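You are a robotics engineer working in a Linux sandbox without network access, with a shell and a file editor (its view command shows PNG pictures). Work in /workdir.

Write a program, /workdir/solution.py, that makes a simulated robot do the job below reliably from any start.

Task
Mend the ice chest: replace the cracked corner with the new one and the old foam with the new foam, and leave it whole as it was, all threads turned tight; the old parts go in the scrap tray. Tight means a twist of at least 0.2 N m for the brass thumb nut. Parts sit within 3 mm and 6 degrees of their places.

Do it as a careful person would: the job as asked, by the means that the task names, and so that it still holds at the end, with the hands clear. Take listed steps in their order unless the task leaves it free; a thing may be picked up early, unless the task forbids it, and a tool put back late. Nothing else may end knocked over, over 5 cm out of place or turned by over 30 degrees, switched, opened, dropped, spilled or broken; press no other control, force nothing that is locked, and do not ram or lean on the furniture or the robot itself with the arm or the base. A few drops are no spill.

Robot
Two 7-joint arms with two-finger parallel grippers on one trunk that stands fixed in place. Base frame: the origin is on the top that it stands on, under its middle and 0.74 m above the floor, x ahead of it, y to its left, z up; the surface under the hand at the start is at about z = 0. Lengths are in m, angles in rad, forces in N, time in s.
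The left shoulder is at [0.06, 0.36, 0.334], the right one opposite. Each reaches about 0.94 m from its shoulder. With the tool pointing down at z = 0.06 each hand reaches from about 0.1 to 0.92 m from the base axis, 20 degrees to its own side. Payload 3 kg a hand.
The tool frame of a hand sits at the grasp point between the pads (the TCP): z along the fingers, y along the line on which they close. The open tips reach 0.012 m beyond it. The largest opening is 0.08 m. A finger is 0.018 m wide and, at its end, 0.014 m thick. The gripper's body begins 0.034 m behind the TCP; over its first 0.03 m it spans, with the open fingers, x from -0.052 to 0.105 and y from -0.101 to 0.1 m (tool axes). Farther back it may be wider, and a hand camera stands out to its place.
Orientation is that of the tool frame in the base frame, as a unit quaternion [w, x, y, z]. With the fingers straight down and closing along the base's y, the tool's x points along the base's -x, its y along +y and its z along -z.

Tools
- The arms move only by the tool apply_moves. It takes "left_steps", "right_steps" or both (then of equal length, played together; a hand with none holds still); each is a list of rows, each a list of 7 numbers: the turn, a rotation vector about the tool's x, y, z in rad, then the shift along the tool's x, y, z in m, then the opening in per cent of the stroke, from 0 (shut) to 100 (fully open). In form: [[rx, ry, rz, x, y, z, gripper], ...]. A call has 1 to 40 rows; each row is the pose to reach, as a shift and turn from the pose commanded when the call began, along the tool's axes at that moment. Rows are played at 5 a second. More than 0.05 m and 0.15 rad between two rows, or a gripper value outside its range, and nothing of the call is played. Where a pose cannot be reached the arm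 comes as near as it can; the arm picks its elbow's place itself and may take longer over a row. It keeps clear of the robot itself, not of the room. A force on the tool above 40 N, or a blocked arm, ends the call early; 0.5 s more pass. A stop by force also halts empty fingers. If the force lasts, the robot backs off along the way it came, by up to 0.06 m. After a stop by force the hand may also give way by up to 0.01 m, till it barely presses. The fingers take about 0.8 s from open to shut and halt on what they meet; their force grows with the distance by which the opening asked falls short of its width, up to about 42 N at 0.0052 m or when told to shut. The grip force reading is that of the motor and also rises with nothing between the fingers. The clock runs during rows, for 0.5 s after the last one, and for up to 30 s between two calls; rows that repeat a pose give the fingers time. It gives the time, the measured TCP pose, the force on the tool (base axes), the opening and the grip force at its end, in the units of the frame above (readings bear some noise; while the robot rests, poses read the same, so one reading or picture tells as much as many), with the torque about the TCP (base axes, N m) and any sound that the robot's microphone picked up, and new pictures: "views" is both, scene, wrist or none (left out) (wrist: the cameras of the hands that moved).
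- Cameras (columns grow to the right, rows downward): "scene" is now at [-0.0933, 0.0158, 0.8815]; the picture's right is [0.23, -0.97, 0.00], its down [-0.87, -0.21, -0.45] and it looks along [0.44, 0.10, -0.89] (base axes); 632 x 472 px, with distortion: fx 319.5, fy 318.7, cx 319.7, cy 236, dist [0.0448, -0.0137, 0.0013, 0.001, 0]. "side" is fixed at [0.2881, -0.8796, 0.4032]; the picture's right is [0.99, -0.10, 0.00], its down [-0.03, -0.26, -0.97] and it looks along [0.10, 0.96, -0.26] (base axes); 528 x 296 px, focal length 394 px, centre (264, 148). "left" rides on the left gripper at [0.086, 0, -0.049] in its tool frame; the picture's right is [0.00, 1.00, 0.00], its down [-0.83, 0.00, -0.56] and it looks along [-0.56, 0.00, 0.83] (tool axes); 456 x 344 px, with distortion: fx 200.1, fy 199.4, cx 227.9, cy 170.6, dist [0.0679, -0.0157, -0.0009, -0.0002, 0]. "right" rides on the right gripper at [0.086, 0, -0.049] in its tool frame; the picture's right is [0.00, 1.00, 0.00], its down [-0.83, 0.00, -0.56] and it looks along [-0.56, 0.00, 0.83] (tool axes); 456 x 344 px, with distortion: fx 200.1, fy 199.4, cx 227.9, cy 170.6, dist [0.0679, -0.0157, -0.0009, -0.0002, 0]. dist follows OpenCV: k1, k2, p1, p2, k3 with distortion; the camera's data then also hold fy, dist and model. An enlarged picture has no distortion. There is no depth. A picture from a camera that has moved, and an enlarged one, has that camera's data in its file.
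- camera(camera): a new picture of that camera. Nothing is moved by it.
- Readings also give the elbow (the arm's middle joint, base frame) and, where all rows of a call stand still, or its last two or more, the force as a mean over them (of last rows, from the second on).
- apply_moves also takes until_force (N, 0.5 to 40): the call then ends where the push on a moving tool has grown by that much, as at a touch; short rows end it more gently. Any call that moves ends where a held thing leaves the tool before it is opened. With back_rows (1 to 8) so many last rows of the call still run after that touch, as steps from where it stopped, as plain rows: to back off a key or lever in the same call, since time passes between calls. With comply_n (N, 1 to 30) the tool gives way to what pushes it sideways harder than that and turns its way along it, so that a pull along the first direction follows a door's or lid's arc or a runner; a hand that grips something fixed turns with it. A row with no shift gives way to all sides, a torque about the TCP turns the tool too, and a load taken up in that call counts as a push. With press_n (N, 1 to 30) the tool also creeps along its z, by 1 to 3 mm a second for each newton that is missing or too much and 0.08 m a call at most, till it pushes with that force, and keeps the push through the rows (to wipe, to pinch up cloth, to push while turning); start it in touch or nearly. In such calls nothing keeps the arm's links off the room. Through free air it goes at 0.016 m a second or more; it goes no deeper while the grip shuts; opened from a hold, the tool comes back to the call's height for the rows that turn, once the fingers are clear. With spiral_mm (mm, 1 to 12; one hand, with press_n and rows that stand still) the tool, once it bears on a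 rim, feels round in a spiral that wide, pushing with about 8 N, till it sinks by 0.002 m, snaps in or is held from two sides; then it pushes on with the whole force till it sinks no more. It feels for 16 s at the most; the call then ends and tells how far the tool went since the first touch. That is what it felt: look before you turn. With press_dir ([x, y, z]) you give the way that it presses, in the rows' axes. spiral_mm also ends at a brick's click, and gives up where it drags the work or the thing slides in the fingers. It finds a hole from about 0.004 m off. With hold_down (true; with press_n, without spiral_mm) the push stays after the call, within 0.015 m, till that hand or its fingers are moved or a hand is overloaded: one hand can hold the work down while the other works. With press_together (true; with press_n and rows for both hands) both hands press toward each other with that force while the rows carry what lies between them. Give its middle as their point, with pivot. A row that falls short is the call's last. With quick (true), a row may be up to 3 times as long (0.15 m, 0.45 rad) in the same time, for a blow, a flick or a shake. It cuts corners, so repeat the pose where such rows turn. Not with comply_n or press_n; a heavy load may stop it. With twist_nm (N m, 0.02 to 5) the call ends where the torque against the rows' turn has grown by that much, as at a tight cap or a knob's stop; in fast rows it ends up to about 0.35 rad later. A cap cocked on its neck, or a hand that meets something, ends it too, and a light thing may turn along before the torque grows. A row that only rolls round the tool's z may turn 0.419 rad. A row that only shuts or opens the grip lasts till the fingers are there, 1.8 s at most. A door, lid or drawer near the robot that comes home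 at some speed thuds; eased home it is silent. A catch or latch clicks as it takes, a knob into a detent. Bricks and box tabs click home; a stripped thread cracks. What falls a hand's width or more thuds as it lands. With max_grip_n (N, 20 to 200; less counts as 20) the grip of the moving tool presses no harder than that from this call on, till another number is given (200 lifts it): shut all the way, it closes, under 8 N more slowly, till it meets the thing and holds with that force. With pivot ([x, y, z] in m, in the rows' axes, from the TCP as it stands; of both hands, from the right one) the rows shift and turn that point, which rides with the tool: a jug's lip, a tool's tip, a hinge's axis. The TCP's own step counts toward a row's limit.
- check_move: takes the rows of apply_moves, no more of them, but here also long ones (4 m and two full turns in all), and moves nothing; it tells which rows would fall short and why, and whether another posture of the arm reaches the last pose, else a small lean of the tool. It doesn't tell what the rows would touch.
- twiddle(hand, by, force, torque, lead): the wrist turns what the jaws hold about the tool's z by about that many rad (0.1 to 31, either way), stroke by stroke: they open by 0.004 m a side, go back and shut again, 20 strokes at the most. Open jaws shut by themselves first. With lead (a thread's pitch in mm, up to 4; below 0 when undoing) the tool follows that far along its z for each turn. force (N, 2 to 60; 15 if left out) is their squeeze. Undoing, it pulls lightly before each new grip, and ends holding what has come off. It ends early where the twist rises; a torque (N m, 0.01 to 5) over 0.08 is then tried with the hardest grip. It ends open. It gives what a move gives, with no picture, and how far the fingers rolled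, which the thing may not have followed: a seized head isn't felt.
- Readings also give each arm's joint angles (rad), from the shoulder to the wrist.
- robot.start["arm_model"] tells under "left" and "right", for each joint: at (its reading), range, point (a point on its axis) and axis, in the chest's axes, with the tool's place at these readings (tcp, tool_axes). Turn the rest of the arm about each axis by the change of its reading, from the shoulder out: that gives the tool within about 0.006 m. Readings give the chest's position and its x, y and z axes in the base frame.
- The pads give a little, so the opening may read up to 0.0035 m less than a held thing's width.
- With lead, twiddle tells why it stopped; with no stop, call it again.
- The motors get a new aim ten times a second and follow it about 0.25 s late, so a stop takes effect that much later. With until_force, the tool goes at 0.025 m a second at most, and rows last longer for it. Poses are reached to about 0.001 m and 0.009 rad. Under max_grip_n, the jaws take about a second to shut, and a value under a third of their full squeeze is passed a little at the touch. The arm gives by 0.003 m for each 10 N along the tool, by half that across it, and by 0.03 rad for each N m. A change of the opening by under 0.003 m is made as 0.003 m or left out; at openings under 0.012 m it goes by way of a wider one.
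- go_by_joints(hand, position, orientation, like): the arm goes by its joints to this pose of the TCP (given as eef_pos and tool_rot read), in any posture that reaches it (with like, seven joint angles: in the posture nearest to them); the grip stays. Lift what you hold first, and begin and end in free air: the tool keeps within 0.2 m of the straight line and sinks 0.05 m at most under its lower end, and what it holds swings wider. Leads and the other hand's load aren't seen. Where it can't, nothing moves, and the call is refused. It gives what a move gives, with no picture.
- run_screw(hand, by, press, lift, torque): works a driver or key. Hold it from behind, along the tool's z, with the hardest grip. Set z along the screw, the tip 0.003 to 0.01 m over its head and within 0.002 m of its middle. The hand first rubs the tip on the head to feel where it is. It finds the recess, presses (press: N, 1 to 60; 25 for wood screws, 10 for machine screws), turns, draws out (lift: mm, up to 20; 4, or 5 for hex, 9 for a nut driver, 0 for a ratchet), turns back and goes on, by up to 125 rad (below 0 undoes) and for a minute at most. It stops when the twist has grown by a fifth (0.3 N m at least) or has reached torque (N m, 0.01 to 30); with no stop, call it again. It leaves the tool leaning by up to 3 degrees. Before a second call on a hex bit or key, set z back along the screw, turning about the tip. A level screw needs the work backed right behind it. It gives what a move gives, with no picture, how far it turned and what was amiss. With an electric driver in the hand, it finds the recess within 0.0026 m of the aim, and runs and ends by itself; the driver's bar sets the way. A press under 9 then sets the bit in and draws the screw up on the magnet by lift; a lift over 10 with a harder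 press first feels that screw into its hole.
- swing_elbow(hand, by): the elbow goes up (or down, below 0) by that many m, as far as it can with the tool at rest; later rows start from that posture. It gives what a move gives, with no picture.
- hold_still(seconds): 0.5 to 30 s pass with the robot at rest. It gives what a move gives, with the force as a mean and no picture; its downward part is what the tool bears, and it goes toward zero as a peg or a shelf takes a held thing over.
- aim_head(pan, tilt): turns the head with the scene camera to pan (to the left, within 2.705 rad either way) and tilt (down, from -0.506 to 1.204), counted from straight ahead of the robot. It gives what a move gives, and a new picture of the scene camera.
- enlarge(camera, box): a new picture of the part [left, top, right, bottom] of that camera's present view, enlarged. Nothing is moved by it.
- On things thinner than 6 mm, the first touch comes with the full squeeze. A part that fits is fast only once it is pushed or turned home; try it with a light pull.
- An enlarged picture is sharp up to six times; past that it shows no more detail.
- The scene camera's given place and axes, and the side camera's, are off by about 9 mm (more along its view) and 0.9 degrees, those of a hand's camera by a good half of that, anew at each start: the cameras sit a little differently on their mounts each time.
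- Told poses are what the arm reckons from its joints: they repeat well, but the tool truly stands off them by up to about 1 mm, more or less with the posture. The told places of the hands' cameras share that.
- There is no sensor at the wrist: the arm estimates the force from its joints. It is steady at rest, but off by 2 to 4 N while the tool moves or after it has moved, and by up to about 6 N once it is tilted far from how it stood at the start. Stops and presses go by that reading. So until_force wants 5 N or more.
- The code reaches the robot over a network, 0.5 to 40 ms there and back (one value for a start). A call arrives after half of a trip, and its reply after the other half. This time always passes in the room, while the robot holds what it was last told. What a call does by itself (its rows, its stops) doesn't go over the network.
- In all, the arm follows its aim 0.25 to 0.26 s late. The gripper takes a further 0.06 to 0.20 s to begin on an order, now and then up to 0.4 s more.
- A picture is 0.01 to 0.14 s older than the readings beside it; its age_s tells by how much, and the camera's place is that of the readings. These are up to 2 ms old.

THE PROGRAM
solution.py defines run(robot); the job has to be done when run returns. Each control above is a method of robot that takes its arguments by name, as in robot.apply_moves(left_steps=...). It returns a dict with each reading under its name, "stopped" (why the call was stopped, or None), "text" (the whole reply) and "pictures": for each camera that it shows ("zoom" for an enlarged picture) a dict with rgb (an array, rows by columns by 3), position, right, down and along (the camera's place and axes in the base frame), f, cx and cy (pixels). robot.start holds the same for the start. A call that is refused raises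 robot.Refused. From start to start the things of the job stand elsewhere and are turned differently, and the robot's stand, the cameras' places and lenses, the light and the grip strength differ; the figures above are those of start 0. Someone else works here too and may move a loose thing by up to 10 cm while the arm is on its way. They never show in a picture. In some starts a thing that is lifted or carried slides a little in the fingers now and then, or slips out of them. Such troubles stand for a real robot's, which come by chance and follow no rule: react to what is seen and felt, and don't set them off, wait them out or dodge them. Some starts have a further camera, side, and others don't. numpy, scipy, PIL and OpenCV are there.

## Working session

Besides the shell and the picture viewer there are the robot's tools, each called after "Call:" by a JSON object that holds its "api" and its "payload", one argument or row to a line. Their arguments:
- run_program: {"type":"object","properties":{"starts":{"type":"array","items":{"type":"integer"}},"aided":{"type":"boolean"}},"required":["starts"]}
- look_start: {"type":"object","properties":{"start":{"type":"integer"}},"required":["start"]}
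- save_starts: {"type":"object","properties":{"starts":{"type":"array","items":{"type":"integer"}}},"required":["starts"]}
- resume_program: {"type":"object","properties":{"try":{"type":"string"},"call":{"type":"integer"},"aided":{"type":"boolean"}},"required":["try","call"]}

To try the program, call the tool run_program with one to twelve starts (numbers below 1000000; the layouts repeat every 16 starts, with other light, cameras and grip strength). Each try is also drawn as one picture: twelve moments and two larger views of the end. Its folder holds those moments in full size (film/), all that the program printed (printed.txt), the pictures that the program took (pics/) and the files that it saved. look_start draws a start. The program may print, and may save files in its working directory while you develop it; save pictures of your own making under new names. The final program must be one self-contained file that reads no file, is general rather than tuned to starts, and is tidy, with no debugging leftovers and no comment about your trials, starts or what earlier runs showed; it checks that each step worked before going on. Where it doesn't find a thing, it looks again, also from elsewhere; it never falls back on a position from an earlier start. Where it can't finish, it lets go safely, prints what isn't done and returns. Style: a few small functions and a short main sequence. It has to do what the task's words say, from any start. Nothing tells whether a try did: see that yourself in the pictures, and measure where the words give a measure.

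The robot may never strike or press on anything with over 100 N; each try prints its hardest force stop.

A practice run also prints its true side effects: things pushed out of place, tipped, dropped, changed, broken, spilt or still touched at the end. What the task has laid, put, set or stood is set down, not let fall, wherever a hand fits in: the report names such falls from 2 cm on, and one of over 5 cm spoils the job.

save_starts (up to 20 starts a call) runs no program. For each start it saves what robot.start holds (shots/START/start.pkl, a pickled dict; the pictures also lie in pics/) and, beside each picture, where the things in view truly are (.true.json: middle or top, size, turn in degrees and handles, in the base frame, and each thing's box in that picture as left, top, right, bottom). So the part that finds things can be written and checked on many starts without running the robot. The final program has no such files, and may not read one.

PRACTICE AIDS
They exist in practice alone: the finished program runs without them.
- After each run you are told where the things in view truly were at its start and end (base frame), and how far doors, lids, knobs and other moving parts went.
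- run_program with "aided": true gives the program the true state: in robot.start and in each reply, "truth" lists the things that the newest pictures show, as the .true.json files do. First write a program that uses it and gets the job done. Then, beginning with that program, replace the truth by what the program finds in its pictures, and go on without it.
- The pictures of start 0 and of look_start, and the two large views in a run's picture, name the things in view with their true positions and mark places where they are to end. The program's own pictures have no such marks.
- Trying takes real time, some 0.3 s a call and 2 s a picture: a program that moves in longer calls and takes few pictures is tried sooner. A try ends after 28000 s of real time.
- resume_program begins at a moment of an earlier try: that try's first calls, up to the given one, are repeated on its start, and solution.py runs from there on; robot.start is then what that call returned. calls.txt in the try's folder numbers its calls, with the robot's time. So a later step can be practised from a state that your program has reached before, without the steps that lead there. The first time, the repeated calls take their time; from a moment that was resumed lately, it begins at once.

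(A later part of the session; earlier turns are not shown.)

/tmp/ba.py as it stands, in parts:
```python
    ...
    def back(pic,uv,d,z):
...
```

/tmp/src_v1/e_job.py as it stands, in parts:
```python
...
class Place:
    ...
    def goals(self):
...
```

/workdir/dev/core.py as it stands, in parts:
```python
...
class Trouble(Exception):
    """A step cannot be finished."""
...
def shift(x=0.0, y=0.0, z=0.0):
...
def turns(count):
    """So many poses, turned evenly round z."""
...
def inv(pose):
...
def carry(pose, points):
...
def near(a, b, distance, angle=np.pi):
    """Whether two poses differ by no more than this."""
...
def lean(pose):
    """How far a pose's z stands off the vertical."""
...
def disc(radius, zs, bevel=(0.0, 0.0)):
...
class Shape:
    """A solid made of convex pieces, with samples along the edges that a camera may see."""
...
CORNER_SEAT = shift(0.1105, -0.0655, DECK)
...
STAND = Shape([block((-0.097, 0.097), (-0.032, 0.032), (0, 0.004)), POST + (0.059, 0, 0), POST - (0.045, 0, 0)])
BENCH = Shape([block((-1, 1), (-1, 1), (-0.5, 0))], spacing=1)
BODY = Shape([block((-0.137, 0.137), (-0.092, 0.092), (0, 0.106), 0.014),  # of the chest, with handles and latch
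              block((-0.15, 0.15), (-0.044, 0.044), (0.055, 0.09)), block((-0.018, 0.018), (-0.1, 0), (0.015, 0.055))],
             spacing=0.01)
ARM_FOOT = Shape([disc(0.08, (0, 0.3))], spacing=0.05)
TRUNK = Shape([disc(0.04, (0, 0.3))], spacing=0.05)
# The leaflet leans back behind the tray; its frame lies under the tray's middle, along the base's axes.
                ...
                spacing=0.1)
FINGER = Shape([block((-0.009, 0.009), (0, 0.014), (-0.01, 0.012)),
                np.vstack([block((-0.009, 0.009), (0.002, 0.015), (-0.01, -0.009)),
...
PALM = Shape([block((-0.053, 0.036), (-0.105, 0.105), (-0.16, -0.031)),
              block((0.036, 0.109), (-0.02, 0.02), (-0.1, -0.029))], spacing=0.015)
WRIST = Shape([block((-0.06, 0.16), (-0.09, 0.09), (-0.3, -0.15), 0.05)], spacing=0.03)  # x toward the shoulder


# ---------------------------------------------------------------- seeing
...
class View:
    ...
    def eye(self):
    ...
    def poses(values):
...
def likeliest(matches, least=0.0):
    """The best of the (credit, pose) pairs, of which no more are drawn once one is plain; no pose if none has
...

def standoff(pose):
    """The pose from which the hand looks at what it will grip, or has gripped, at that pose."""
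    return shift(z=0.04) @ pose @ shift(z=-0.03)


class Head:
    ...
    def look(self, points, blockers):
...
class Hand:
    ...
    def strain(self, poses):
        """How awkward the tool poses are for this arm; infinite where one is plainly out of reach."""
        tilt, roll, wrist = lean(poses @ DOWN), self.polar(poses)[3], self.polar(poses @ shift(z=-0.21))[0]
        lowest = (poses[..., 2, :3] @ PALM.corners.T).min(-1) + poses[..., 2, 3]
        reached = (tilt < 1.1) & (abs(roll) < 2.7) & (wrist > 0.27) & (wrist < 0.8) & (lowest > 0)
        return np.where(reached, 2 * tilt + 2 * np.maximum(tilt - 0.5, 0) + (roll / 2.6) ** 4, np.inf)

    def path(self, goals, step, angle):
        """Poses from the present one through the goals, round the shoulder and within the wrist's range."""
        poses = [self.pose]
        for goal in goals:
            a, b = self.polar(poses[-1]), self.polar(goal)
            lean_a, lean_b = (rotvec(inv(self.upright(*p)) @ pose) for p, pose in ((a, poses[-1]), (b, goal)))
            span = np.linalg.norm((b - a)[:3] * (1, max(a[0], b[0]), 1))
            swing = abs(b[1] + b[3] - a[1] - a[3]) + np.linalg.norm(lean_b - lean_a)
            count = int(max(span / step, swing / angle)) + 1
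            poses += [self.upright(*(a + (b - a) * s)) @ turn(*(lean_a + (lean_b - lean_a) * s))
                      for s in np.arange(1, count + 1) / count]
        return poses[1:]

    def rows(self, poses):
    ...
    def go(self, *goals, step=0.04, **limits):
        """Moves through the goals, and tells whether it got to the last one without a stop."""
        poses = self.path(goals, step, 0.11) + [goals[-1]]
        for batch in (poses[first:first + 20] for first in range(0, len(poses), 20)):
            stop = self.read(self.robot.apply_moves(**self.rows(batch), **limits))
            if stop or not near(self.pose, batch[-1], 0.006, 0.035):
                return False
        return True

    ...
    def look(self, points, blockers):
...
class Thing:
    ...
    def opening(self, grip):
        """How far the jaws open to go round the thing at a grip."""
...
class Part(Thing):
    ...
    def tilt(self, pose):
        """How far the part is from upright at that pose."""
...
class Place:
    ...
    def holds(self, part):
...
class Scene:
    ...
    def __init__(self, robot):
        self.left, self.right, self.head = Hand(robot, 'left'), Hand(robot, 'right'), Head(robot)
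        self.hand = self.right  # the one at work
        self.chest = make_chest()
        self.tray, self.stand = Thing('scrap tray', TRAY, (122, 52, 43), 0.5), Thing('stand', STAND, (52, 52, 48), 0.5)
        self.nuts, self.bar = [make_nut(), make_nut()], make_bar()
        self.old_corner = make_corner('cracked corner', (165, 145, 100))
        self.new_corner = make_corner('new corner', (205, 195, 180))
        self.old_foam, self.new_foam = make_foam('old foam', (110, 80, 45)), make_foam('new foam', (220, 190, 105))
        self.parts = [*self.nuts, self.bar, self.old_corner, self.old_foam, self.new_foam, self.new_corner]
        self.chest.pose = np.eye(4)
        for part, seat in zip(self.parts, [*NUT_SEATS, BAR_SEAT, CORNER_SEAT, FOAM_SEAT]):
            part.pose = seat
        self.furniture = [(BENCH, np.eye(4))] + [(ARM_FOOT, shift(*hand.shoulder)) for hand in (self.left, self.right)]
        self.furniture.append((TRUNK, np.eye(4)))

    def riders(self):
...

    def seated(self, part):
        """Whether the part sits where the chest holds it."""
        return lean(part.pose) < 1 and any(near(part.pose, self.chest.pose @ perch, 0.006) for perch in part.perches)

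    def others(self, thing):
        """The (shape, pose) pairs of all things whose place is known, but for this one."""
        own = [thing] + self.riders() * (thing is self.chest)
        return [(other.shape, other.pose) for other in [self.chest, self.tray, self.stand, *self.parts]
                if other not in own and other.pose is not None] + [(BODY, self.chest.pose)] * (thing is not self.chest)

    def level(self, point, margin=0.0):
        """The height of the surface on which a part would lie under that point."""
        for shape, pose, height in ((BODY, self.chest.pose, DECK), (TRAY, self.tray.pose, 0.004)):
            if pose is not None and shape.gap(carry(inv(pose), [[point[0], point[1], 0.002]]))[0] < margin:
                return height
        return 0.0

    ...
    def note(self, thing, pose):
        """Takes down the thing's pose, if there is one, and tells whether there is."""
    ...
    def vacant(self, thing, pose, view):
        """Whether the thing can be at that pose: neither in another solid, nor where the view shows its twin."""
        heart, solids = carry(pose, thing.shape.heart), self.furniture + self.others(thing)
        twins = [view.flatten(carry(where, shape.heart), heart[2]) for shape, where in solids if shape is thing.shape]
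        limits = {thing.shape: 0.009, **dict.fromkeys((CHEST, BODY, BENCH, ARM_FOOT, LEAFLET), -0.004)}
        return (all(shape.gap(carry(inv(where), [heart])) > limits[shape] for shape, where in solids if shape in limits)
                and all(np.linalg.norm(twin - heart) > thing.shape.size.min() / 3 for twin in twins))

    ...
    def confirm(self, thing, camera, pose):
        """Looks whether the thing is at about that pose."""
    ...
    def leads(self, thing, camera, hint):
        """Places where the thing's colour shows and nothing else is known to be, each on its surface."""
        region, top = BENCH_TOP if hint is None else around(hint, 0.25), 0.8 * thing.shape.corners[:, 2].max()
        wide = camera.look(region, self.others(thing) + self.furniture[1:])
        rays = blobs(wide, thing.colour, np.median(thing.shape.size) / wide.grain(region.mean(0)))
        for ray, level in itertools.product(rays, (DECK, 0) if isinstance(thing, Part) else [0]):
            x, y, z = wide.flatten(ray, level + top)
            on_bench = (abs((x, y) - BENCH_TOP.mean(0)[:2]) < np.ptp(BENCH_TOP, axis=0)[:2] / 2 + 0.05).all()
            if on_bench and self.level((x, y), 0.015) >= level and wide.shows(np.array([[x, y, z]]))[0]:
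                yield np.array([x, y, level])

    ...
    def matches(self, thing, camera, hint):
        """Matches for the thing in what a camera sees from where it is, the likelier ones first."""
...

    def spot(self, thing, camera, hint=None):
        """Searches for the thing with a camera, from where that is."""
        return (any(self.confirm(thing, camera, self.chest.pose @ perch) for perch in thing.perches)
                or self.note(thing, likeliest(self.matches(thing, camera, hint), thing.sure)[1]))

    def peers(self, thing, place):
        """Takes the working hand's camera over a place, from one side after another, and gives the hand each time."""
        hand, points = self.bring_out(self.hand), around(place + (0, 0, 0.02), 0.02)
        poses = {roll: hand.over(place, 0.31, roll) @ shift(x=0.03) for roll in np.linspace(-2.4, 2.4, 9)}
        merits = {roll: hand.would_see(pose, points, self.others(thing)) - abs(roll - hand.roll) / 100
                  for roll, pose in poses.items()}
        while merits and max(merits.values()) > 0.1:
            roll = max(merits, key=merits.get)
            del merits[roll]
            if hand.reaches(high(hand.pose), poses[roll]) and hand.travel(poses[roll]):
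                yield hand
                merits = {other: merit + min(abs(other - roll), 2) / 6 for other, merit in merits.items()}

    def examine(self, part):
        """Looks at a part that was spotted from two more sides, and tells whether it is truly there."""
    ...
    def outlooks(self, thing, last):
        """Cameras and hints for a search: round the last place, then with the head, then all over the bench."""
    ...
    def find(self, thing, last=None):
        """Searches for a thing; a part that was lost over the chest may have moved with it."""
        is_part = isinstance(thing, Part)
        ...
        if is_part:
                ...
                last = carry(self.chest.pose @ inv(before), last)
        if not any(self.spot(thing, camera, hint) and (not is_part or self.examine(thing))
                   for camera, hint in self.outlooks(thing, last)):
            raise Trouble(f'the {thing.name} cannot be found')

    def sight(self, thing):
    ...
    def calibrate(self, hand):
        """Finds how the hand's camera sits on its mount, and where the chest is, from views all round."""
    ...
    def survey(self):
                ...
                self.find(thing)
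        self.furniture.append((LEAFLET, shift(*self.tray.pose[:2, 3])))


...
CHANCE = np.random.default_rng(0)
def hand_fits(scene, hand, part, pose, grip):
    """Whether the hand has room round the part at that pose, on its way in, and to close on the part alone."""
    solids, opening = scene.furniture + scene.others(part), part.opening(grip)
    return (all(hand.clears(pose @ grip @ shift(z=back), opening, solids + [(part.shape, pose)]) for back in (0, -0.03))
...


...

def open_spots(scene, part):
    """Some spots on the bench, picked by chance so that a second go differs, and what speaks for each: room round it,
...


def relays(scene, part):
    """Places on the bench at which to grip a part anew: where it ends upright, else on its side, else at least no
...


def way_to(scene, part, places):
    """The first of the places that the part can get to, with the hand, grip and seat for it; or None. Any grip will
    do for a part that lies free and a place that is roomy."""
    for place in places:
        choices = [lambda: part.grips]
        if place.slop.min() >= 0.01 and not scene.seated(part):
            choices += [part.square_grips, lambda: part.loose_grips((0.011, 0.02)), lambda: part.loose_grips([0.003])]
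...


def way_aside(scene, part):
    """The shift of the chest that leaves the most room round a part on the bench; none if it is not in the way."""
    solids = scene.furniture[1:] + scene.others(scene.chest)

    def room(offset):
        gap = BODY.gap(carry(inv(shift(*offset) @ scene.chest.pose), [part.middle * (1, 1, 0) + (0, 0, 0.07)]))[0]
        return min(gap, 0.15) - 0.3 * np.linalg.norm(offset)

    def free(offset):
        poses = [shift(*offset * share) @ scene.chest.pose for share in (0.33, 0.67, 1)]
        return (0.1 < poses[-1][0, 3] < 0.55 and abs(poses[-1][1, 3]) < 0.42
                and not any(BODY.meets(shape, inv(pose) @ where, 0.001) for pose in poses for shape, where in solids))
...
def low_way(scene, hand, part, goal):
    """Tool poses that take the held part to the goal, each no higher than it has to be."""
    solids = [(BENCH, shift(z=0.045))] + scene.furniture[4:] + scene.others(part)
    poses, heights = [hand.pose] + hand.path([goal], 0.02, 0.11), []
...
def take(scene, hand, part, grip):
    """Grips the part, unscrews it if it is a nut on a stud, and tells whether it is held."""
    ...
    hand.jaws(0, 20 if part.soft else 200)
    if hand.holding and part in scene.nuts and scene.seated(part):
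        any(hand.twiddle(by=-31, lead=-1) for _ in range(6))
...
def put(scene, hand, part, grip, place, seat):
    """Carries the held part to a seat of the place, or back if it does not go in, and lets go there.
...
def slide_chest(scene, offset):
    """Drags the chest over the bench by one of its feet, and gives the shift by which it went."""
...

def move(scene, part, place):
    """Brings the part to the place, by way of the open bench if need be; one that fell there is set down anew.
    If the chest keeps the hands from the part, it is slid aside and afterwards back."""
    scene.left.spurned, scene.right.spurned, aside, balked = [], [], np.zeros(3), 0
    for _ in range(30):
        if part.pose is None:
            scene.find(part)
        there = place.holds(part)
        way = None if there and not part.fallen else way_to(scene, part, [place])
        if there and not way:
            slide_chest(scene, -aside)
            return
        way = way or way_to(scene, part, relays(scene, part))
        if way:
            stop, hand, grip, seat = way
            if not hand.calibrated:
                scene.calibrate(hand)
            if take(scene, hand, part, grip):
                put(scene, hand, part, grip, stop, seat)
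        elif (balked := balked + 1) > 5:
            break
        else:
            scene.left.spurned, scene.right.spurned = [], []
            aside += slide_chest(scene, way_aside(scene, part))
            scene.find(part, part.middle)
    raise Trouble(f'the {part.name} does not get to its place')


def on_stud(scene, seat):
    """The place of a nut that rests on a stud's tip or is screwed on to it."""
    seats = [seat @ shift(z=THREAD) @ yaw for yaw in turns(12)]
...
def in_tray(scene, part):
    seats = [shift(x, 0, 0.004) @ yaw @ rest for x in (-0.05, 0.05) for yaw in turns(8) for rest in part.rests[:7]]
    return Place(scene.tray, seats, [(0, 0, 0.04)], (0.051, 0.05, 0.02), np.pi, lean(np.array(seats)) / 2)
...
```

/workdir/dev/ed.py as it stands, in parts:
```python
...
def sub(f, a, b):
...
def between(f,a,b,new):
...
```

```bash
cd /workdir; cat dev/mk.sh dev/ed.py dev/debug.py dev/x_drops.py dev/pl.py
```

```text
#!/bin/bash
# mk.sh [extra dev files]: build solution.py with the debug wrapper;  mk.sh final: the clean file
cd /workdir
cat src/a_* src/b_* src/c_* src/d_* src/e_* > dev/core.py
if [ "$1" = final ]; then cp dev/core.py solution.py; else cat dev/core.py dev/debug.py "$@" > solution.py; fi
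python -c "import ast;ast.parse(open('solution.py').read())"
A,B,C,D,E=[f'/workdir/src/{n}.py' for n in ('a_geometry','b_shapes','c_vision','d_hand','e_job')]
def sub(f, a, b):
    s=open(f).read(); assert s.count(a)==1, (f,a,s.count(a)); open(f,'w').write(s.replace(a,b))
def between(f,a,b,new):
    s=open(f).read(); i=s.index(a); j=s.index(b,i) if b else len(s); open(f,'w').write(s[:i]+new+s[j:])


# ================================================================ DEV ONLY
import pickle, time, traceback, os, base64, collections
from PIL import Image
np.set_printoptions(precision=4, suppress=True, linewidth=200)
_log = None; _n = [0]; _t = [0.0]; _calls = [0]; _truth = {}; _step = [0]
def P(*a):
    global _log
    if _log is None: _log = open('log.txt', 'w')
    print(f'[{_t[0]:6.1f}]', *a, file=_log, flush=True)
def fmt(T):
    return 'None' if T is None else f"({T[0,3]*1000:.1f},{T[1,3]*1000:.1f},{T[2,3]*1000:.1f}) y{np.degrees(heading(T)):.1f} l{np.degrees(lean(T)):.1f}"
def _overlay(view, shape, pose, text):
    im = view.rgb.copy()
    for u, v in view.pixels(carry(pose, shape.outline(pose, view)[0])): cv2.circle(im, (int(round(u)), int(round(v))), 0, (255, 0, 0), -1)
    cv2.putText(im, text, (4, 14), 0, 0.45, (0, 255, 255), 1); return im
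_names = {id(v): k for k, v in list(globals().items()) if isinstance(v, Shape)}
_credit = credit
def credit(shape, pose, view, colour):
    c = _credit(shape, pose, view, colour); share, length = support(shape, pose, view)
    if getattr(view, 'best', -1) < c - 0.005:
        if not hasattr(view, 'best'): _n[0] += 1; view.n = _n[0]
        view.best = c; name = _names.get(id(shape), 'WHOLE'); tint = 0
        if length:
            px = sample(view.shade, view.pixels(carry(pose, 0.85 * shape.outline(pose, view)[0] + 0.15 * shape.middle))[None])
            tint = likeness(px, colour).mean()
        P(f'   v{view.n} {name} cr {c:.2f} sh {share:.2f} len {length:.3f} tint {tint:.2f} {fmt(pose)}')
        Image.fromarray(_overlay(view, shape, pose, f'v{view.n} {name} {c:.2f} t={_t[0]:.0f}')).save(f'v{view.n:03d}.jpg', quality=88)
        pickle.dump(dict(rgb=view.rgb, f=view.f, centre=view.centre, pose=view.pose, told=view.told, fit=pose, shape=name, colour=colour,
                         blockers=[(_names.get(id(s)), p) for s, p in view.blockers]), open(f'v{view.n:03d}.pkl', 'wb'))
    return c
def _trace(owner, name, before=None, after=None):
    f = getattr(owner, name) if owner else globals()[name]
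    def g(*a, **k):
        if before: P(name, before(*a, **k))
        t0 = time.process_time(); r = f(*a, **k); dt = time.process_time() - t0
        if after: P(name, '->', after(r, *a, **k), f'cpu{dt:.0f}' * (dt > 4))
        return r
    if owner: setattr(owner, name, g)
    else: globals()[name] = g
def _things(s): return [s.chest, s.tray, s.stand, *s.parts]
def _dump(s):
    st = dict(step=_step[0], poses=[t.pose for t in _things(s)], furniture=s.furniture[-1][1], hand=s.hand.side,
              head=(s.head.correction, {k: (v.shape if k == 'rgb' else v) for k, v in s.head.lens.items()}),
              hands=[dict(shoulder=h.shoulder, opening=h.opening, mount=h.mount, correction=h.correction, calibrated=h.calibrated,
                          lens={k: (v.shape if k == 'rgb' else v) for k, v in h.lens.items()}) for h in (s.left, s.right)])
    pickle.dump(st, open(f'state{_calls[0]:04d}.pkl', 'wb')); return f'@{_calls[0]}'
def _inchest(s, p): return 'None' if p.pose is None else fmt(p.pose) + (' | chest: ' + fmt(inv(s.chest.pose) @ p.pose)) * int(p.pose[2, 3] > 0.1)
_trace(None, 'move', lambda s, p, *a: f'==== {p.name} from {_inchest(s, p)}')
_trace(None, 'fasten', None, lambda r, s, p, *a: f'==== {_inchest(s, p)}')
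_trace(None, 'way_to', lambda s, p, pl: _dump(s))
_trace(None, 'plan', None, lambda r, s, hs, p, gs, pl: 'none' if r is None else f'{r[0].side}{" loose" * (gs is not p.grips)}{" RELAY" * (pl.base is None)} src {fmt(p.pose @ r[1] @ DOWN)} roll {r[0].polar(p.pose @ r[1])[3]:.1f} dst {fmt(pl.frame @ r[2] @ r[1] @ DOWN)} seat {fmt(r[2])}')
_trace(None, 'take', None, lambda r, s, h, p, g: f'{r} width {h.width} at {fmt(h.pose @ DOWN)}')
_trace(None, 'low_way', None, lambda r, s, h, p, g: f'{len(r)} poses, top {max(x[2, 3] for x in r):.3f}')
_trace(None, 'lower', None, lambda r, h, pl, seat, g: f'{r} off {(inv(pl.frame) @ h.pose @ inv(g) - seat)[:3, 3] * 1000}')
_trace(None, 'put', None, lambda r, s, h, p, *a: f'{r} {_inchest(s, p)}')
_trace(None, 'grip_seen', None, lambda r, h, p, g: f'width {h.width} ' + ('UNSEEN' if r is g else f'slid {np.round((carry(inv(r), p.shape.middle) - carry(inv(g), p.shape.middle)) * 1000, 1)} turn {np.round(np.degrees(rotvec(inv(r) @ g)), 1)}'))
_trace(Scene, 'find', lambda s, t, last=None: f'!!!! {t.name} {last}')
_trace(Scene, 'spot', None, lambda r, s, t, c, *a: f'{r} {t.name} {getattr(c, "side", "head")} {fmt(t.pose)}')
_trace(Scene, 'examine', None, lambda r, s, p: f'{r} {p.name} {fmt(p.pose)}')
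_trace(Scene, 'take_stock', lambda s, p: '', lambda r, s, p: 'done')
_trace(None, 'slide_chest', None, lambda r, s, o: f'asked {o * 1000} went {r * 1000}')
_reach_round = reach_round
def reach_round(s, h, p, g):
    planned, n = p.pose, len(h.spurned); r = _reach_round(s, h, p, g)
    if not r: P('reach_round failed:', 'blocked' if len(h.spurned) > n else 'moved' if not near(p.pose, planned, 0.015, 0.15) else 'no room', fmt(planned), '->', fmt(p.pose))
    return r
_trace(Scene, 'calibrate', None, lambda r, s, h: f'{h.side} {h.calibrated} {h.correction[:3,3] * 1000} {np.degrees(rotvec(h.correction))} chest {fmt(s.chest.pose)}')
class _Spy:
    def __init__(self, robot): self._r = robot
    def __getattr__(self, name):
        f = getattr(self._r, name)
        if not callable(f) or name == 'Refused': return f
        def g(**k):
            _calls[0] += 1
            try: r = f(**k)
            except self._r.Refused as e: P(f'   #{_calls[0]} REFUSED', name, str(e)[:200]); raise
            _t[0] = r.get('t', _t[0]) or _t[0]
            side = k.get('hand') or ('left' if 'left_steps' in k else 'right')
            for x in r.get('truth') or []:
                key = (x['name'], *x.get('centre', ()), x.get('yaw'), x.get('tilt'))
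                if key not in _truth: _truth[key] = 1; P('   truth', *key)
            odd = [l for l in r['text'].split('\n') if 'short' in l or 'sound' in l]
            if name == 'check_move':
                if 'fall short' in r['text']: P('   check', r['text'][:170])
            elif name == 'twiddle': P(f'   #{_calls[0]} twiddle {k["by"]}', r['stopped'], *[r.get(a) for a in ('fingers rolled', 'strokes')], *[r[f'{side}_{a}'] for a in ('eef_pos', 'torque', 'grip_width')], odd, {a: r[a] for a in r if not a.startswith(('left', 'right', 'chest', 'head')) and a not in ('text', 't', 'pictures', 'stopped', 'truth', 'fingers rolled', 'strokes')})
            elif r.get('stopped') or odd:
                P(f'   #{_calls[0]}', name, 'STOP ' + r['stopped'] if r.get('stopped') else '', r.get(side + '_eef_pos'), r.get(side + '_wrist_force'), odd)
            return r
        return g
_steps = steps
def steps(scene):
    def numbered(k, f):
        def g(*a):
            _step[0] = k; return f(*a)
        return g
    return [(w, numbered(k, f), *a) for k, (w, f, *a) in enumerate(_steps(scene))][_state()['step'] if 'STATE' in globals() else 0:]
def _state(): return pickle.loads(base64.b64decode(STATE))
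def _resume(robot):
    st = _state(); _calls[0] = FIRST_CALL
    def hand_init(self, robot, side):
        self.robot, self.side, self.sign, self.load, self.spurned = robot, side, 1 if side == 'left' else -1, [], []
        self.__dict__.update(st['hands'][side == 'right']); self.read(reading); self.lens['rgb'] = np.zeros(self.lens['rgb'], np.uint8)
    def head_init(self, robot): self.robot = robot; self.correction, self.lens = st['head']; self.lens['rgb'] = np.zeros(self.lens['rgb'], np.uint8)
    def survey(s):
        for t, p in zip(_things(s), st['poses']): t.pose = p
        s.furniture.append((LEAFLET, st['furniture'])); s.hand = getattr(s, st['hand'])
    reading = robot.start if 'left_eef_pos' in robot.start else robot.hold_still(seconds=0.5)
    Hand.__init__, Head.__init__, Scene.survey = hand_init, head_init, survey
_run = run
def run(robot):
    robot = _Spy(robot)
    try:
        if 'STATE' in globals(): _resume(robot)
        (globals().get('dev_run') or _run)(robot)
    except Exception: P(traceback.format_exc()); print(traceback.format_exc()[-400:])
    P('END')

_armed = [None]; _rng = [None]; _drops = collections.Counter(); DROPS_PER_STEP = 2
_low_way = low_way
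def low_way(scene, hand, part, goal):
    if _drops[_step[0]] < DROPS_PER_STEP and _rng[0].random() < 0.6: _armed[0] = part
    return _low_way(scene, hand, part, goal)
_go = Hand.go
def go(self, *goals, **k):
    part, _armed[0] = _armed[0], None
    if part is None or near(self.pose, goals[-1], 0.05): return _go(self, *goals, **k)
    _drops[_step[0]] += 1; rng = _rng[0]
    poses = self.path(goals, 0.04, 0.11) + [goals[-1]] * 2
    n = min(len(poses) - 2, 17); at = int(rng.integers(1, min(5, n) + 1) if rng.random() < 0.6 else rng.integers(1, n + 1))
    rows = self.rows(poses[:at + 2]); key = self.side + '_steps'
    for row in rows[key][at:]: row[6] = min(0.08, (0.05 if part.soft else self.width + 0.008)) / 0.0008
    self.read(self.robot.apply_moves(**rows)); self.jaws(0); self.jaws(0)
    P(f'DROP {part.name} step {_step[0]} row {at}/{len(poses)} at {fmt(poses[at] @ DOWN)} width {self.width}')
    return False
Hand.go = go
def dev_run(robot):
    _rng[0] = np.random.default_rng(int(abs(robot.start['pictures']['scene']['rgb'][::7, ::7].sum())))
    scene = Scene(robot); scene.survey()
    for words, action, part, where in steps(scene):
        try:
            if words.startswith('tighten'):
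                _step[0] += 1; start_nut(scene, part, where)
            else: action(scene, part, where)
            P('STEP OK', words)
        except (Trouble, robot.Refused) as trouble:
            P('STEP FAILED', words, trouble); print('failed:', words, '|', trouble); withdraw(scene)
            if part.pose is None: part.pose = shift(0.3, -0.9)
            if _step[0] in (0, 1, 2, 3, 4) and scene.seated(part): break
    withdraw(scene)
import sys; sys.path.insert(0,'/workdir/dev')
from tools import *
from core import *
import core
class Fake:
    Refused=KeyError
    def __init__(s,st): s.start=st
    def aim_head(s,**k): return s.start
Hand.reaches=lambda *a: True
Scene.bring_out=lambda s,h: h
Hand.go_home=lambda s: False
def setup(L):
    st=load(f'/workdir/shots/{L}/start.pkl'); sc=Scene(Fake(st))
    tr=json.load(open(glob.glob(f'/workdir/shots/{L}/pics/*scene.true.json')[0])); d={t['name']:t for t in tr['things']}
    T=lambda n: shift(*d[n]['centre'][:2])@turn(z=np.radians(d[n]['yaw']))
    sc.note(sc.chest,T('ice chest')@shift(y=0.0035)); sc.tray.pose=T('scrap tray'); sc.new_foam.pose=T('new foam')
    sc.new_corner.pose=T('new corner')@sc.new_corner.rests[7 if d['new corner']['centre'][2]>0.03 else 1]
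    sy=sc.new_corner.pose[1,3]-0.045 if d['new corner']['centre'][2]>0.03 else {0:-0.12,1:-0.235,4:-0.135,7:-0.2,8:-0.235,10:-0.105,12:-0.135,13:-0.235,14:-0.235,15:-0.24}[L]
    sc.stand.pose=shift(sc.new_corner.pose[0,3] if d['new corner']['centre'][2]>0.03 else 0.33,sy)@turn(z=-np.pi/2)
    sc.furniture.append((LEAFLET,shift(*sc.tray.pose[:2,3]))); sc.right.roll=sc.left.roll=0
    return sc
def topple(part,goal):
    up=goal[2,:3]; rests=part.rests[1:7] if part.shape is CORNER else part.rests
    ups=[r[2,:3] for r in rests]
    if part.shape is FOAM: ups=[np.array(u,float) for u in ((0,0,1),(0,0,-1),(1,0,0),(-1,0,0),(0,1,0),(0,-1,0))]
    if part.shape in (NUT,BAR): ups=[np.array(u,float) for u in ((0,0,1),(0,0,-1),(0,1,0),(0,-1,0))]+([np.array([*up[:2],0])/(np.linalg.norm(up[:2])+1e-9)] if part.shape is NUT else [])
    def tall(u): return np.max(-(part.shape.corners-(part.shape.heart-(0,0,0.004*(part.shape is CORNER))))@u)
    def climb(u): return max(tall((up*(1-a)+u*a)/(np.linalg.norm(up*(1-a)+u*a)+1e-9)) for a in np.linspace(0,1,12))-tall(up)
    u=min(ups,key=lambda u:round(climb(u)/0.0007)-0.4*(u@up)); w=goal[:3,:3]@u; ax=np.cross(w,[0,0,1]); a=np.arctan2(np.linalg.norm(ax),w[2])
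    R=turn(*(ax/(np.linalg.norm(ax)+1e-9)*a))@goal; R[:3,3]=0; m=carry(goal,part.shape.middle)
    return shift(m[0],m[1])@part.shape.resting(R)
def mv(sc,part,place,low=False):
    o=f' |{part.name[-4:]}'
    for k in range(7):
        way=way_to(sc,part,[place]) or way_to(sc,part,relays(sc,part))
        if not way:
            off=way_aside(sc,part); o+=f' SLIDE{np.round(off[:2]*1000)}'
            if not off.any() or not plan(sc,[sc.right],sc.chest,sc.chest.grips,Place(None,[shift(*off)@sc.chest.pose])): return o+' FAIL'
            sc.note(sc.chest,shift(*off)@sc.chest.pose); continue
        stop,h,g,seat=way
        goal=stop.frame@seat; o+=' ~'*(not any(np.allclose(g,x) for x in part.grips))
        o+=f' {h.side[0].upper()}{np.degrees(lean(part.pose@g@DOWN)):.0f}/{np.degrees(lean(goal@g@DOWN)):.0f}'+('' if stop is place else f'>({goal[0,3]:.2f},{goal[1,3]:.2f},{np.degrees(lean(goal)):.0f})')
        if low:
            h.pose,h.width,h.load=part.pose@g,part.opening(g)-0.013,[(part.shape,inv(g))]; part.pose=None; t=time.time()
            w=low_way(sc,h,part,stop.frame@shift(*stop.entry[0])@seat@g); o+=f' top{max(p[2,3] for p in w):.2f},{time.time()-t:.0f}s'; h.load=[]
        part.top=UP if part.reversible else goal[:3,2]; part.pose=part.tidied(goal if stop is place else topple(part,goal))
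        if stop is place: return o
    return o+' LOOP'
if __name__=='__main__':
  for L in map(int,sys.argv[1:]):
    sc=setup(L); o=f'{L:2d}'; t0=time.time()
    for w,f,part,place in steps(sc): o+=mv(sc,part,place if f is move else on_stud(sc,place),L<2)
    print(o,f'{time.time()-t0:.0f}s',flush=True)
```

```bash
cd /workdir; cat > /tmp/w/e50.py <<'EOF'
import sys; sys.path.insert(0,'/workdir/dev')
from ed import *
between(B, "TRUNK = Shape(", "FINGER = Shape(", '''TRUNK = Shape([np.vstack([disc(0.04, (0, 0.08)), disc(0.02, (0.3, 0.31)) - (0.02, 0, 0)])], spacing=0.05)
WALL = 0.75  # x of the wall behind the bench, against which a leaflet leans behind the tray
LEAFLET = Shape([np.array([(x, y, z) for x, z in ((0.535, 0), (WALL, 0), (WALL, 0.27)) for y in (-0.27, 0.27)])],
                spacing=0.1)
''')
sub(B, "spacing=0.03)  # x toward the shoulder\n", "spacing=0.03)  # x toward the shoulder\nBULK = np.vstack([PALM.corners, disc(0.08, (-0.32, -0.15))])  # the outermost points of hand and wrist\n")
sub(D, '''def standoff(pose):''', '''def off_wall(poses):
    """How far the hand keeps from the wall at these tool poses."""
    return WALL - (poses[..., 0, :3] @ BULK.T).max(-1) - poses[..., 0, 3]


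def standoff(pose):''')
sub(D, '''        reached = (tilt < 1.1) & (abs(roll) < 2.7) & (wrist > 0.27) & (wrist < 0.8) & (lowest > 0)
        return np.where(reached, 2''', '''        reached = (tilt < 1.1) & (abs(roll) < 2.7) & (wrist > 0.27) & (wrist < 0.8)
        free = (lowest > 0) & (off_wall(poses) > 0.035)
        return np.where(reached & free, 2''')
sub(D, '''        """Poses from the present one through the goals, round the shoulder and within the wrist's range."""''',
 '''        """Poses from the present one through the goals: round the shoulder, in the wrist's range, off the wall."""''')
sub(D, '''        return poses[1:]
''', '''        return [shift(min(off_wall(pose) - 0.008, 0)) @ pose for pose in poses[1:]]
''')
sub(D, '''        poses = self.path(goals, step, 0.11) + [goals[-1]]
''', '''        poses = self.path(goals, step, 0.11)
        poses.append(poses[-1])
''')
sub(E, '''        self.furniture = [(BENCH, np.eye(4))] + [(ARM_FOOT, shift(*hand.shoulder)) for hand in (self.left, self.right)]
        self.furniture.append((TRUNK, np.eye(4)))
''', '''        self.body = [(TRUNK, np.eye(4))] + [(ARM_FOOT, shift(*hand.shoulder)) for hand in (self.left, self.right)]
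        self.backdrop = []
''')
between(E, "    def seated(self, part):", "    def others(", '''    def threaded(self, part):
        """Whether the part is a nut that sits upright on a stud."""
        return (part in self.nuts and lean(part.pose) < 1
                and any(near(part.pose, self.chest.pose @ perch, 0.006) for perch in part.perches))

''')
sub(E, '''    def level(self, point''', '''    def solids(self, thing):
        """The same, and all else that stands on the bench."""
        return self.others(thing) + self.body + self.backdrop

    def level(self, point''')
sub(E, "heart, solids = carry(pose, thing.shape.heart), self.furniture + self.others(thing)", "heart, solids = carry(pose, thing.shape.heart), self.solids(thing) + [(BENCH, np.eye(4))]")
sub(E, "wide = camera.look(region, self.others(thing) + self.furniture[1:])", "wide = camera.look(region, [(shape, pose) for shape, pose in self.solids(thing) if shape is not STAND])")
between(E, "    def spot(self", "    def peers(", '''    def spot(self, thing, camera, hint=None):
        """Searches for the thing with a camera, from where that is."""
        return self.note(thing, likeliest(self.matches(thing, camera, hint), thing.sure)[1])

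''')
sub(E, '''        if not any(self.spot(thing, camera, hint) and (not is_part or self.examine(thing))
                   for camera, hint in self.outlooks(thing, last)):
            raise Trouble(f'the {thing.name} cannot be found')
''', '''        for camera, hint in self.outlooks(thing, last):
            if (any(self.confirm(thing, camera, self.chest.pose @ perch) for perch in thing.perches)
                    or self.spot(thing, camera, hint) and (not is_part or self.examine(thing))):
                return
        raise Trouble(f'the {thing.name} cannot be found')
''')
sub(E, "self.furniture.append((LEAFLET, shift(*self.tray.pose[:2, 3])))", "self.backdrop = [(LEAFLET, shift(y=self.tray.pose[1, 3]))]")
sub(E, "solids, opening = scene.furniture + scene.others(part), part.opening(grip)", "solids, opening = [(BENCH, np.eye(4))] + scene.solids(part), part.opening(grip)")
between(E, "def open_spots(", "def relays(", '''def room_at(points, solids):
    """How much room the hands have to work at the points, up to as much as they need."""
    berths = {BODY: 0.05, TRUNK: 0.05, ARM_FOOT: 0.17}
    gaps = [shape.gap(carry(inv(pose), points)) - berths.get(shape, 0) for shape, pose in solids]
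    return np.min(gaps, axis=0).clip(None, 0.1)


def open_spots(scene, part):
    """Some spots on the bench, picked by chance so that a second go differs, and what speaks for each: room round it,
    and that both hands reach it."""
    spots = np.column_stack([CHANCE.uniform((0.13, -0.28), (0.54, 0.45), (600, 2)), np.zeros(600)])
    room = room_at(spots, scene.solids(part))
    shared = np.all([np.hypot(*(spots[:, :2] - hand.shoulder).T) < 0.76 for hand in (scene.left, scene.right)], axis=0)
    roomy = room > min(0.055, room.max() - 0.01)
    return [(spots[k], 25 * room[k] + 3 * shared[k]) for kind in (shared, ~shared)
            for k in np.flatnonzero(roomy & kind)[:7]]


''')
sub(E, "if place.slop.min() >= 0.01 and not scene.seated(part):", "if place.slop.min() >= 0.01 and not scene.threaded(part):")
sub(E, "do for a part that lies free and a place that is roomy.", "do for a part that lies loose and a place that is roomy.")
between(E, "def way_aside(", "    def free(offset):", '''def way_aside(scene, part):
    """The shift of the chest that leaves the most room round a part on the bench and round the chest's broken
    corner; none if it is not in the way."""
    solids = scene.solids(scene.chest)

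    def room(offset):
        pose = shift(*offset) @ scene.chest.pose
        gap = BODY.gap(carry(inv(pose), [part.middle * (1, 1, 0) + (0, 0, 0.07)]))[0]
        return min(gap, 0.15) + room_at([(pose @ CORNER_SEAT)[:3, 3]], scene.body)[0] / 2 - 0.3 * np.linalg.norm(offset)

''')
sub(E, "solids = [(BENCH, shift(z=0.045))] + scene.furniture[4:] + scene.others(part)", "solids = [(BENCH, shift(z=0.045))] + scene.backdrop + scene.others(part)")
sub(E, "if hand.holding and part in scene.nuts and scene.seated(part):", "if hand.holding and scene.threaded(part):")
between(E, "def move(scene", "def on_stud(", '''def move(scene, part, place):
    """Brings the part to the place, by way of the open bench if need be; one that fell there is set down anew.
    If the chest keeps the hands from the part or the place, it is slid aside and afterwards back."""
    scene.left.spurned, scene.right.spurned, aside, balked, idle = [], [], np.zeros(3), 0, 0
    for _ in range(30):
        if part.pose is None:
            scene.find(part)
        there = place.holds(part)
        way = None if there and not part.fallen else way_to(scene, part, [place])
        if there and not way:
            slide_chest(scene, -aside)
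            return
        if not way and (idle := idle + (part.tilt(part.pose) < 0.6)) < 3:
            way = way_to(scene, part, relays(scene, part))
        if way:
            stop, hand, grip, seat = way
            if not hand.calibrated:
                scene.calibrate(hand)
            if take(scene, hand, part, grip):
                put(scene, hand, part, grip, stop, seat)
        elif (balked := balked + 1) > 5:
            break
        else:
            scene.left.spurned, scene.right.spurned, idle = [], [], 0
            aside += slide_chest(scene, way_aside(scene, part))
            scene.find(part, part.middle)
    raise Trouble(f'the {part.name} does not get to its place')


''')
sub(E, "for x in (-0.05, 0.05) for yaw in turns(8) for rest in part.rests[:7]]", "for x in (-0.045, 0.045) for yaw in turns(8) for rest in part.rests[:7]]")
sub(E, "    seats = [shift(x, 0, 0.004) @ yaw @ rest for x in (-0.045, 0.045) for yaw in turns(8) for rest in part.rests[:7]]\n",
 '    """A place in either half of the scrap tray, where a part may lie anyhow."""\n    seats = [shift(x, 0, 0.004) @ yaw @ rest for x in (-0.045, 0.045) for yaw in turns(8) for rest in part.rests[:7]]\n')
G='/workdir/dev/debug.py'
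sub(G, "furniture=s.furniture[-1][1]", "furniture=s.backdrop[-1][1]")
sub(G, "s.furniture.append((LEAFLET, st['furniture']))", "s.backdrop = [(LEAFLET, shift(y=st['furniture'][1, 3]))]")
sub(G, "r.get(side + '_wrist_force'), odd)", "r.get(side + '_wrist_force'), odd, 'elbow', r.get(side + '_elbow'), r.get(side + '_joint angles'))")
sub('/workdir/dev/pl.py', "sc.furniture.append((LEAFLET,shift(*sc.tray.pose[:2,3])))", "sc.backdrop=[(LEAFLET,shift(y=sc.tray.pose[1,3]))]")
X='/workdir/dev/x_drops.py'
sub(X, "if _step[0] in (0, 1, 2, 3, 4) and scene.seated(part): break", "break")
sub(X, "if _drops[_step[0]] < DROPS_PER_STEP and", "if _t[0] < 2000 and _drops[_step[0]] < DROPS_PER_STEP and")
sub(X, "        try:\n", "        if _t[0] > 2400: break\n        try:\n")
EOF
python /tmp/w/e50.py; dev/mk.sh; grep -n "furniture\|seated" src/* dev/*.py /tmp/w/top.py | grep -v core.py; awk 'length>120{print FILENAME": "FNR}' src/*; cat dev/drops.py; cat dev/flip.py
```

```text
dev/debug.py:44:    st = dict(step=_step[0], poses=[t.pose for t in _things(s)], furniture=s.backdrop[-1][1], hand=s.hand.side,
dev/debug.py:108:        s.backdrop = [(LEAFLET, shift(y=st['furniture'][1, 3]))]; s.hand = getattr(s, st['hand'])
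dev/drops.py:12:        if xy[0]>0.06 and not any(part.shape.meets(s,inv(shift(z=.001)@pose)@p,0) for s,p in sc.others(part)+sc.furniture) and (lv<0.1 or CHEST.gap(carry(inv(sc.chest.pose),[[*xy,.14]]))[0]<-0.011): break
/tmp/w/top.py:6:    for sh,po in sc.furniture[1:]+sc.others(None):
from pl import *
rng=np.random.default_rng(int(sys.argv[1])); res=[]
for n in range(int(sys.argv[2])):
    L=int(rng.integers(16)); sc=setup(L); st=steps(sc); k=eval(sys.argv[3])[n%len(eval(sys.argv[3]))]
    for w,f,part,place in st[:k]: part.pose=place.frame@place.seats[-1 if w.endswith(('second nut off','old foam')) and 0 else 0]
    if k>1: sc.nuts[1].pose=sc.chest.pose@shift(0.005,0.03,DECK)
    if k>4: sc.old_foam.pose=sc.tray.pose@shift(0.05,0,0.004)
    w,f,part,place=st[k]; place=place if f is move else on_stud(sc,place); a=part.pose[:2,3]; b=(place.frame@place.seats[0])[:2,3]
    while True:
        xy=a+(b-a)*rng.random()+rng.normal(0,0.07,2); rests=part.rests[1:7] if part.shape is CORNER else part.rests
        r=int(rng.integers(len(rests)))*(part.shape is not BAR) if part.shape is not FOAM else 1; lv=sc.level(xy); pose=shift(*xy,lv)@turn(z=rng.random()*6.3)@rests[r]
        if xy[0]>0.06 and not any(part.shape.meets(s,inv(shift(z=.001)@pose)@p,0) for s,p in sc.others(part)+sc.furniture) and (lv<0.1 or CHEST.gap(carry(inv(sc.chest.pose),[[*xy,.14]]))[0]<-0.011): break
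    part.pose=pose; t=time.time(); gap=BODY.gap(carry(inv(sc.chest.pose),[[*xy,.05]]))[0]
    print(f'L{L} step{k} rest{r} ({xy[0]:.2f},{xy[1]:.2f},{lv:.3f}) gap {gap:.3f}',mv(sc,part,place),f'{time.time()-t:.0f}s',flush=True)
from pl import *
for L in map(int,sys.argv[1:]):
    for k in (0,1):
        sc=setup(L); sc.new_corner.pose=sc.old_corner.pose; sc.new_foam.pose=sc.old_foam.pose
        sc.old_corner.pose=sc.tray.pose@shift(0.05,0,0.004)@sc.old_corner.rests[1]; sc.old_foam.pose=sc.tray.pose@shift(-0.05,0,0.004)
        if k==0: sc.nuts[1].pose=sc.chest.pose@shift(0.005,0.03,DECK)
        nut=sc.nuts[k]; nut.top=-UP; nut.pose=nut.tidied(nut.pose); t=time.time()
        print(L,k,mv(sc,nut,on_stud(sc,NUT_SEATS[k])),f'{time.time()-t:.0f}s',flush=True)
```

```bash
cd /workdir/dev; sed -i 's/sc.others(part)+sc.furniture/sc.solids(part)/' drops.py; sed -i 's/sc.furniture\[1:\]+sc.others(None)/sc.solids(None)/' /tmp/w/top.py; export OMP_NUM_THREADS=1; (timeout 550 python pl.py 0 2 4 6 8 10 12 14 > /tmp/w/p0.txt 2>&1 &) ; timeout 550 python pl.py 1 3 5 7 9 11 13 15 > /tmp/w/p1.txt 2>&1; sleep 10; cat /tmp/w/p0.txt /tmp/w/p1.txt
```

```text
 0 | nut R0/0 top0.21,0s | nut R0/0 top0.21,0s | bar R0/0 top0.21,0s |rner R0/0 top0.24,0s |foam R0/0 top0.23,0s |foam R0/0 top0.22,0s |rner R16/15 top0.24,0s | bar R0/0 top0.21,0s | nut R0/0 top0.21,0s | nut R0/0 top0.21,0s 2s
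 2 | nut R0/0 | nut R0/0 | bar R0/0 |rner R0/0 |foam R0/0 |foam R0/0 |rner R0/0 | bar R0/0 | nut R0/0 | nut R0/0 2s
 4 | nut R0/0 | nut R0/0 | bar R0/0 |rner R0/0 |foam R0/0 |foam R15/15 |rner R16/15 | bar R0/0 | nut R0/0 | nut R0/0 1s
 6 | nut R0/0 | nut R0/0 | bar R0/0 |rner R0/0 |foam R0/0 |foam R15/15 |rner R0/0 | bar R0/0 | nut R0/0 | nut R0/0 2s
 8 | nut R0/0 | nut R0/0 | bar R0/0 |rner R0/0 |foam R0/0 |foam R0/0 |rner L16/15 | bar R0/0 | nut R0/0 | nut R0/0 1s
10 | nut R0/0 | nut R0/0 | bar R0/0 |rner R0/0 |foam R0/0 |foam R0/0 |rner R23/0 | bar R0/0 | nut R0/0 | nut R0/0 1s
12 | nut R0/0 | nut R0/0 | bar R0/0 |rner R0/0 |foam R0/0 |foam R0/0 |rner R23/0 | bar R0/0 | nut R0/0 | nut R0/0 1s
14 | nut R0/0 | nut R0/0 | bar R0/0 |rner R0/0 |foam R0/0 |foam R0/0 |rner R16/15 | bar R0/0 | nut R0/0 | nut R0/0 1s
 1 | nut R0/0 top0.21,0s | nut R0/0 top0.21,0s | bar R0/0 top0.21,0s |rner R0/0 top0.24,0s |foam R0/0 top0.22,0s |foam R0/0 top0.24,0s |rner L21/30 top0.24,0s | bar R0/0 top0.21,0s | nut R0/0 top0.21,0s | nut R0/0 top0.21,0s 2s
 3 | nut R0/0 | nut R0/0 | bar R0/0 |rner R0/0 |foam R0/0 |foam R15/15 |rner R0/0 | bar R0/0 | nut R0/0 | nut R0/0 2s
 5 | nut R0/0 | nut R0/0 | bar R0/0 |rner R0/0 |foam R0/0 |foam R0/0 |rner R0/0 | bar R0/0 | nut R0/0 | nut R0/0 2s
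 7 | nut R0/0 | nut R0/0 | bar R0/0 |rner R0/0 |foam R0/0 |foam R0/0 |rner R21/30 | bar R0/0 | nut R0/0 | nut R0/0 1s
 9 | nut R0/0 | nut R0/0 | bar R0/0 |rner R0/0 |foam R0/0 |foam R0/0 |rner R0/0 | bar R0/0 | nut R0/0 | nut R0/0 2s
11 | nut R0/0 | nut R0/0 | bar R0/0 |rner R0/0 |foam R0/0 |foam R0/0 |rner R0/0 | bar R0/0 | nut R0/0 | nut R0/0 2s
13 | nut R0/0 | nut R0/0 | bar R0/0 |rner R0/0 |foam R0/0 |foam R15/15 |rner L23/0 | bar R0/0 | nut R0/0 | nut R0/0 2s
15 | nut R0/0 | nut R0/0 | bar R0/0 |rner R0/0 |foam R0/0 |foam L15/15>(0.40,0.19,0) R0/0 |rner R23/0 | bar R0/0 | nut R0/0 | nut R0/0 1s
```

```bash
cd /workdir; dev/mk.sh; rm -rf /tmp/src_v41; cp -r src /tmp/src_v41; grep -c "DROP" solution.py
```

```text
0
```

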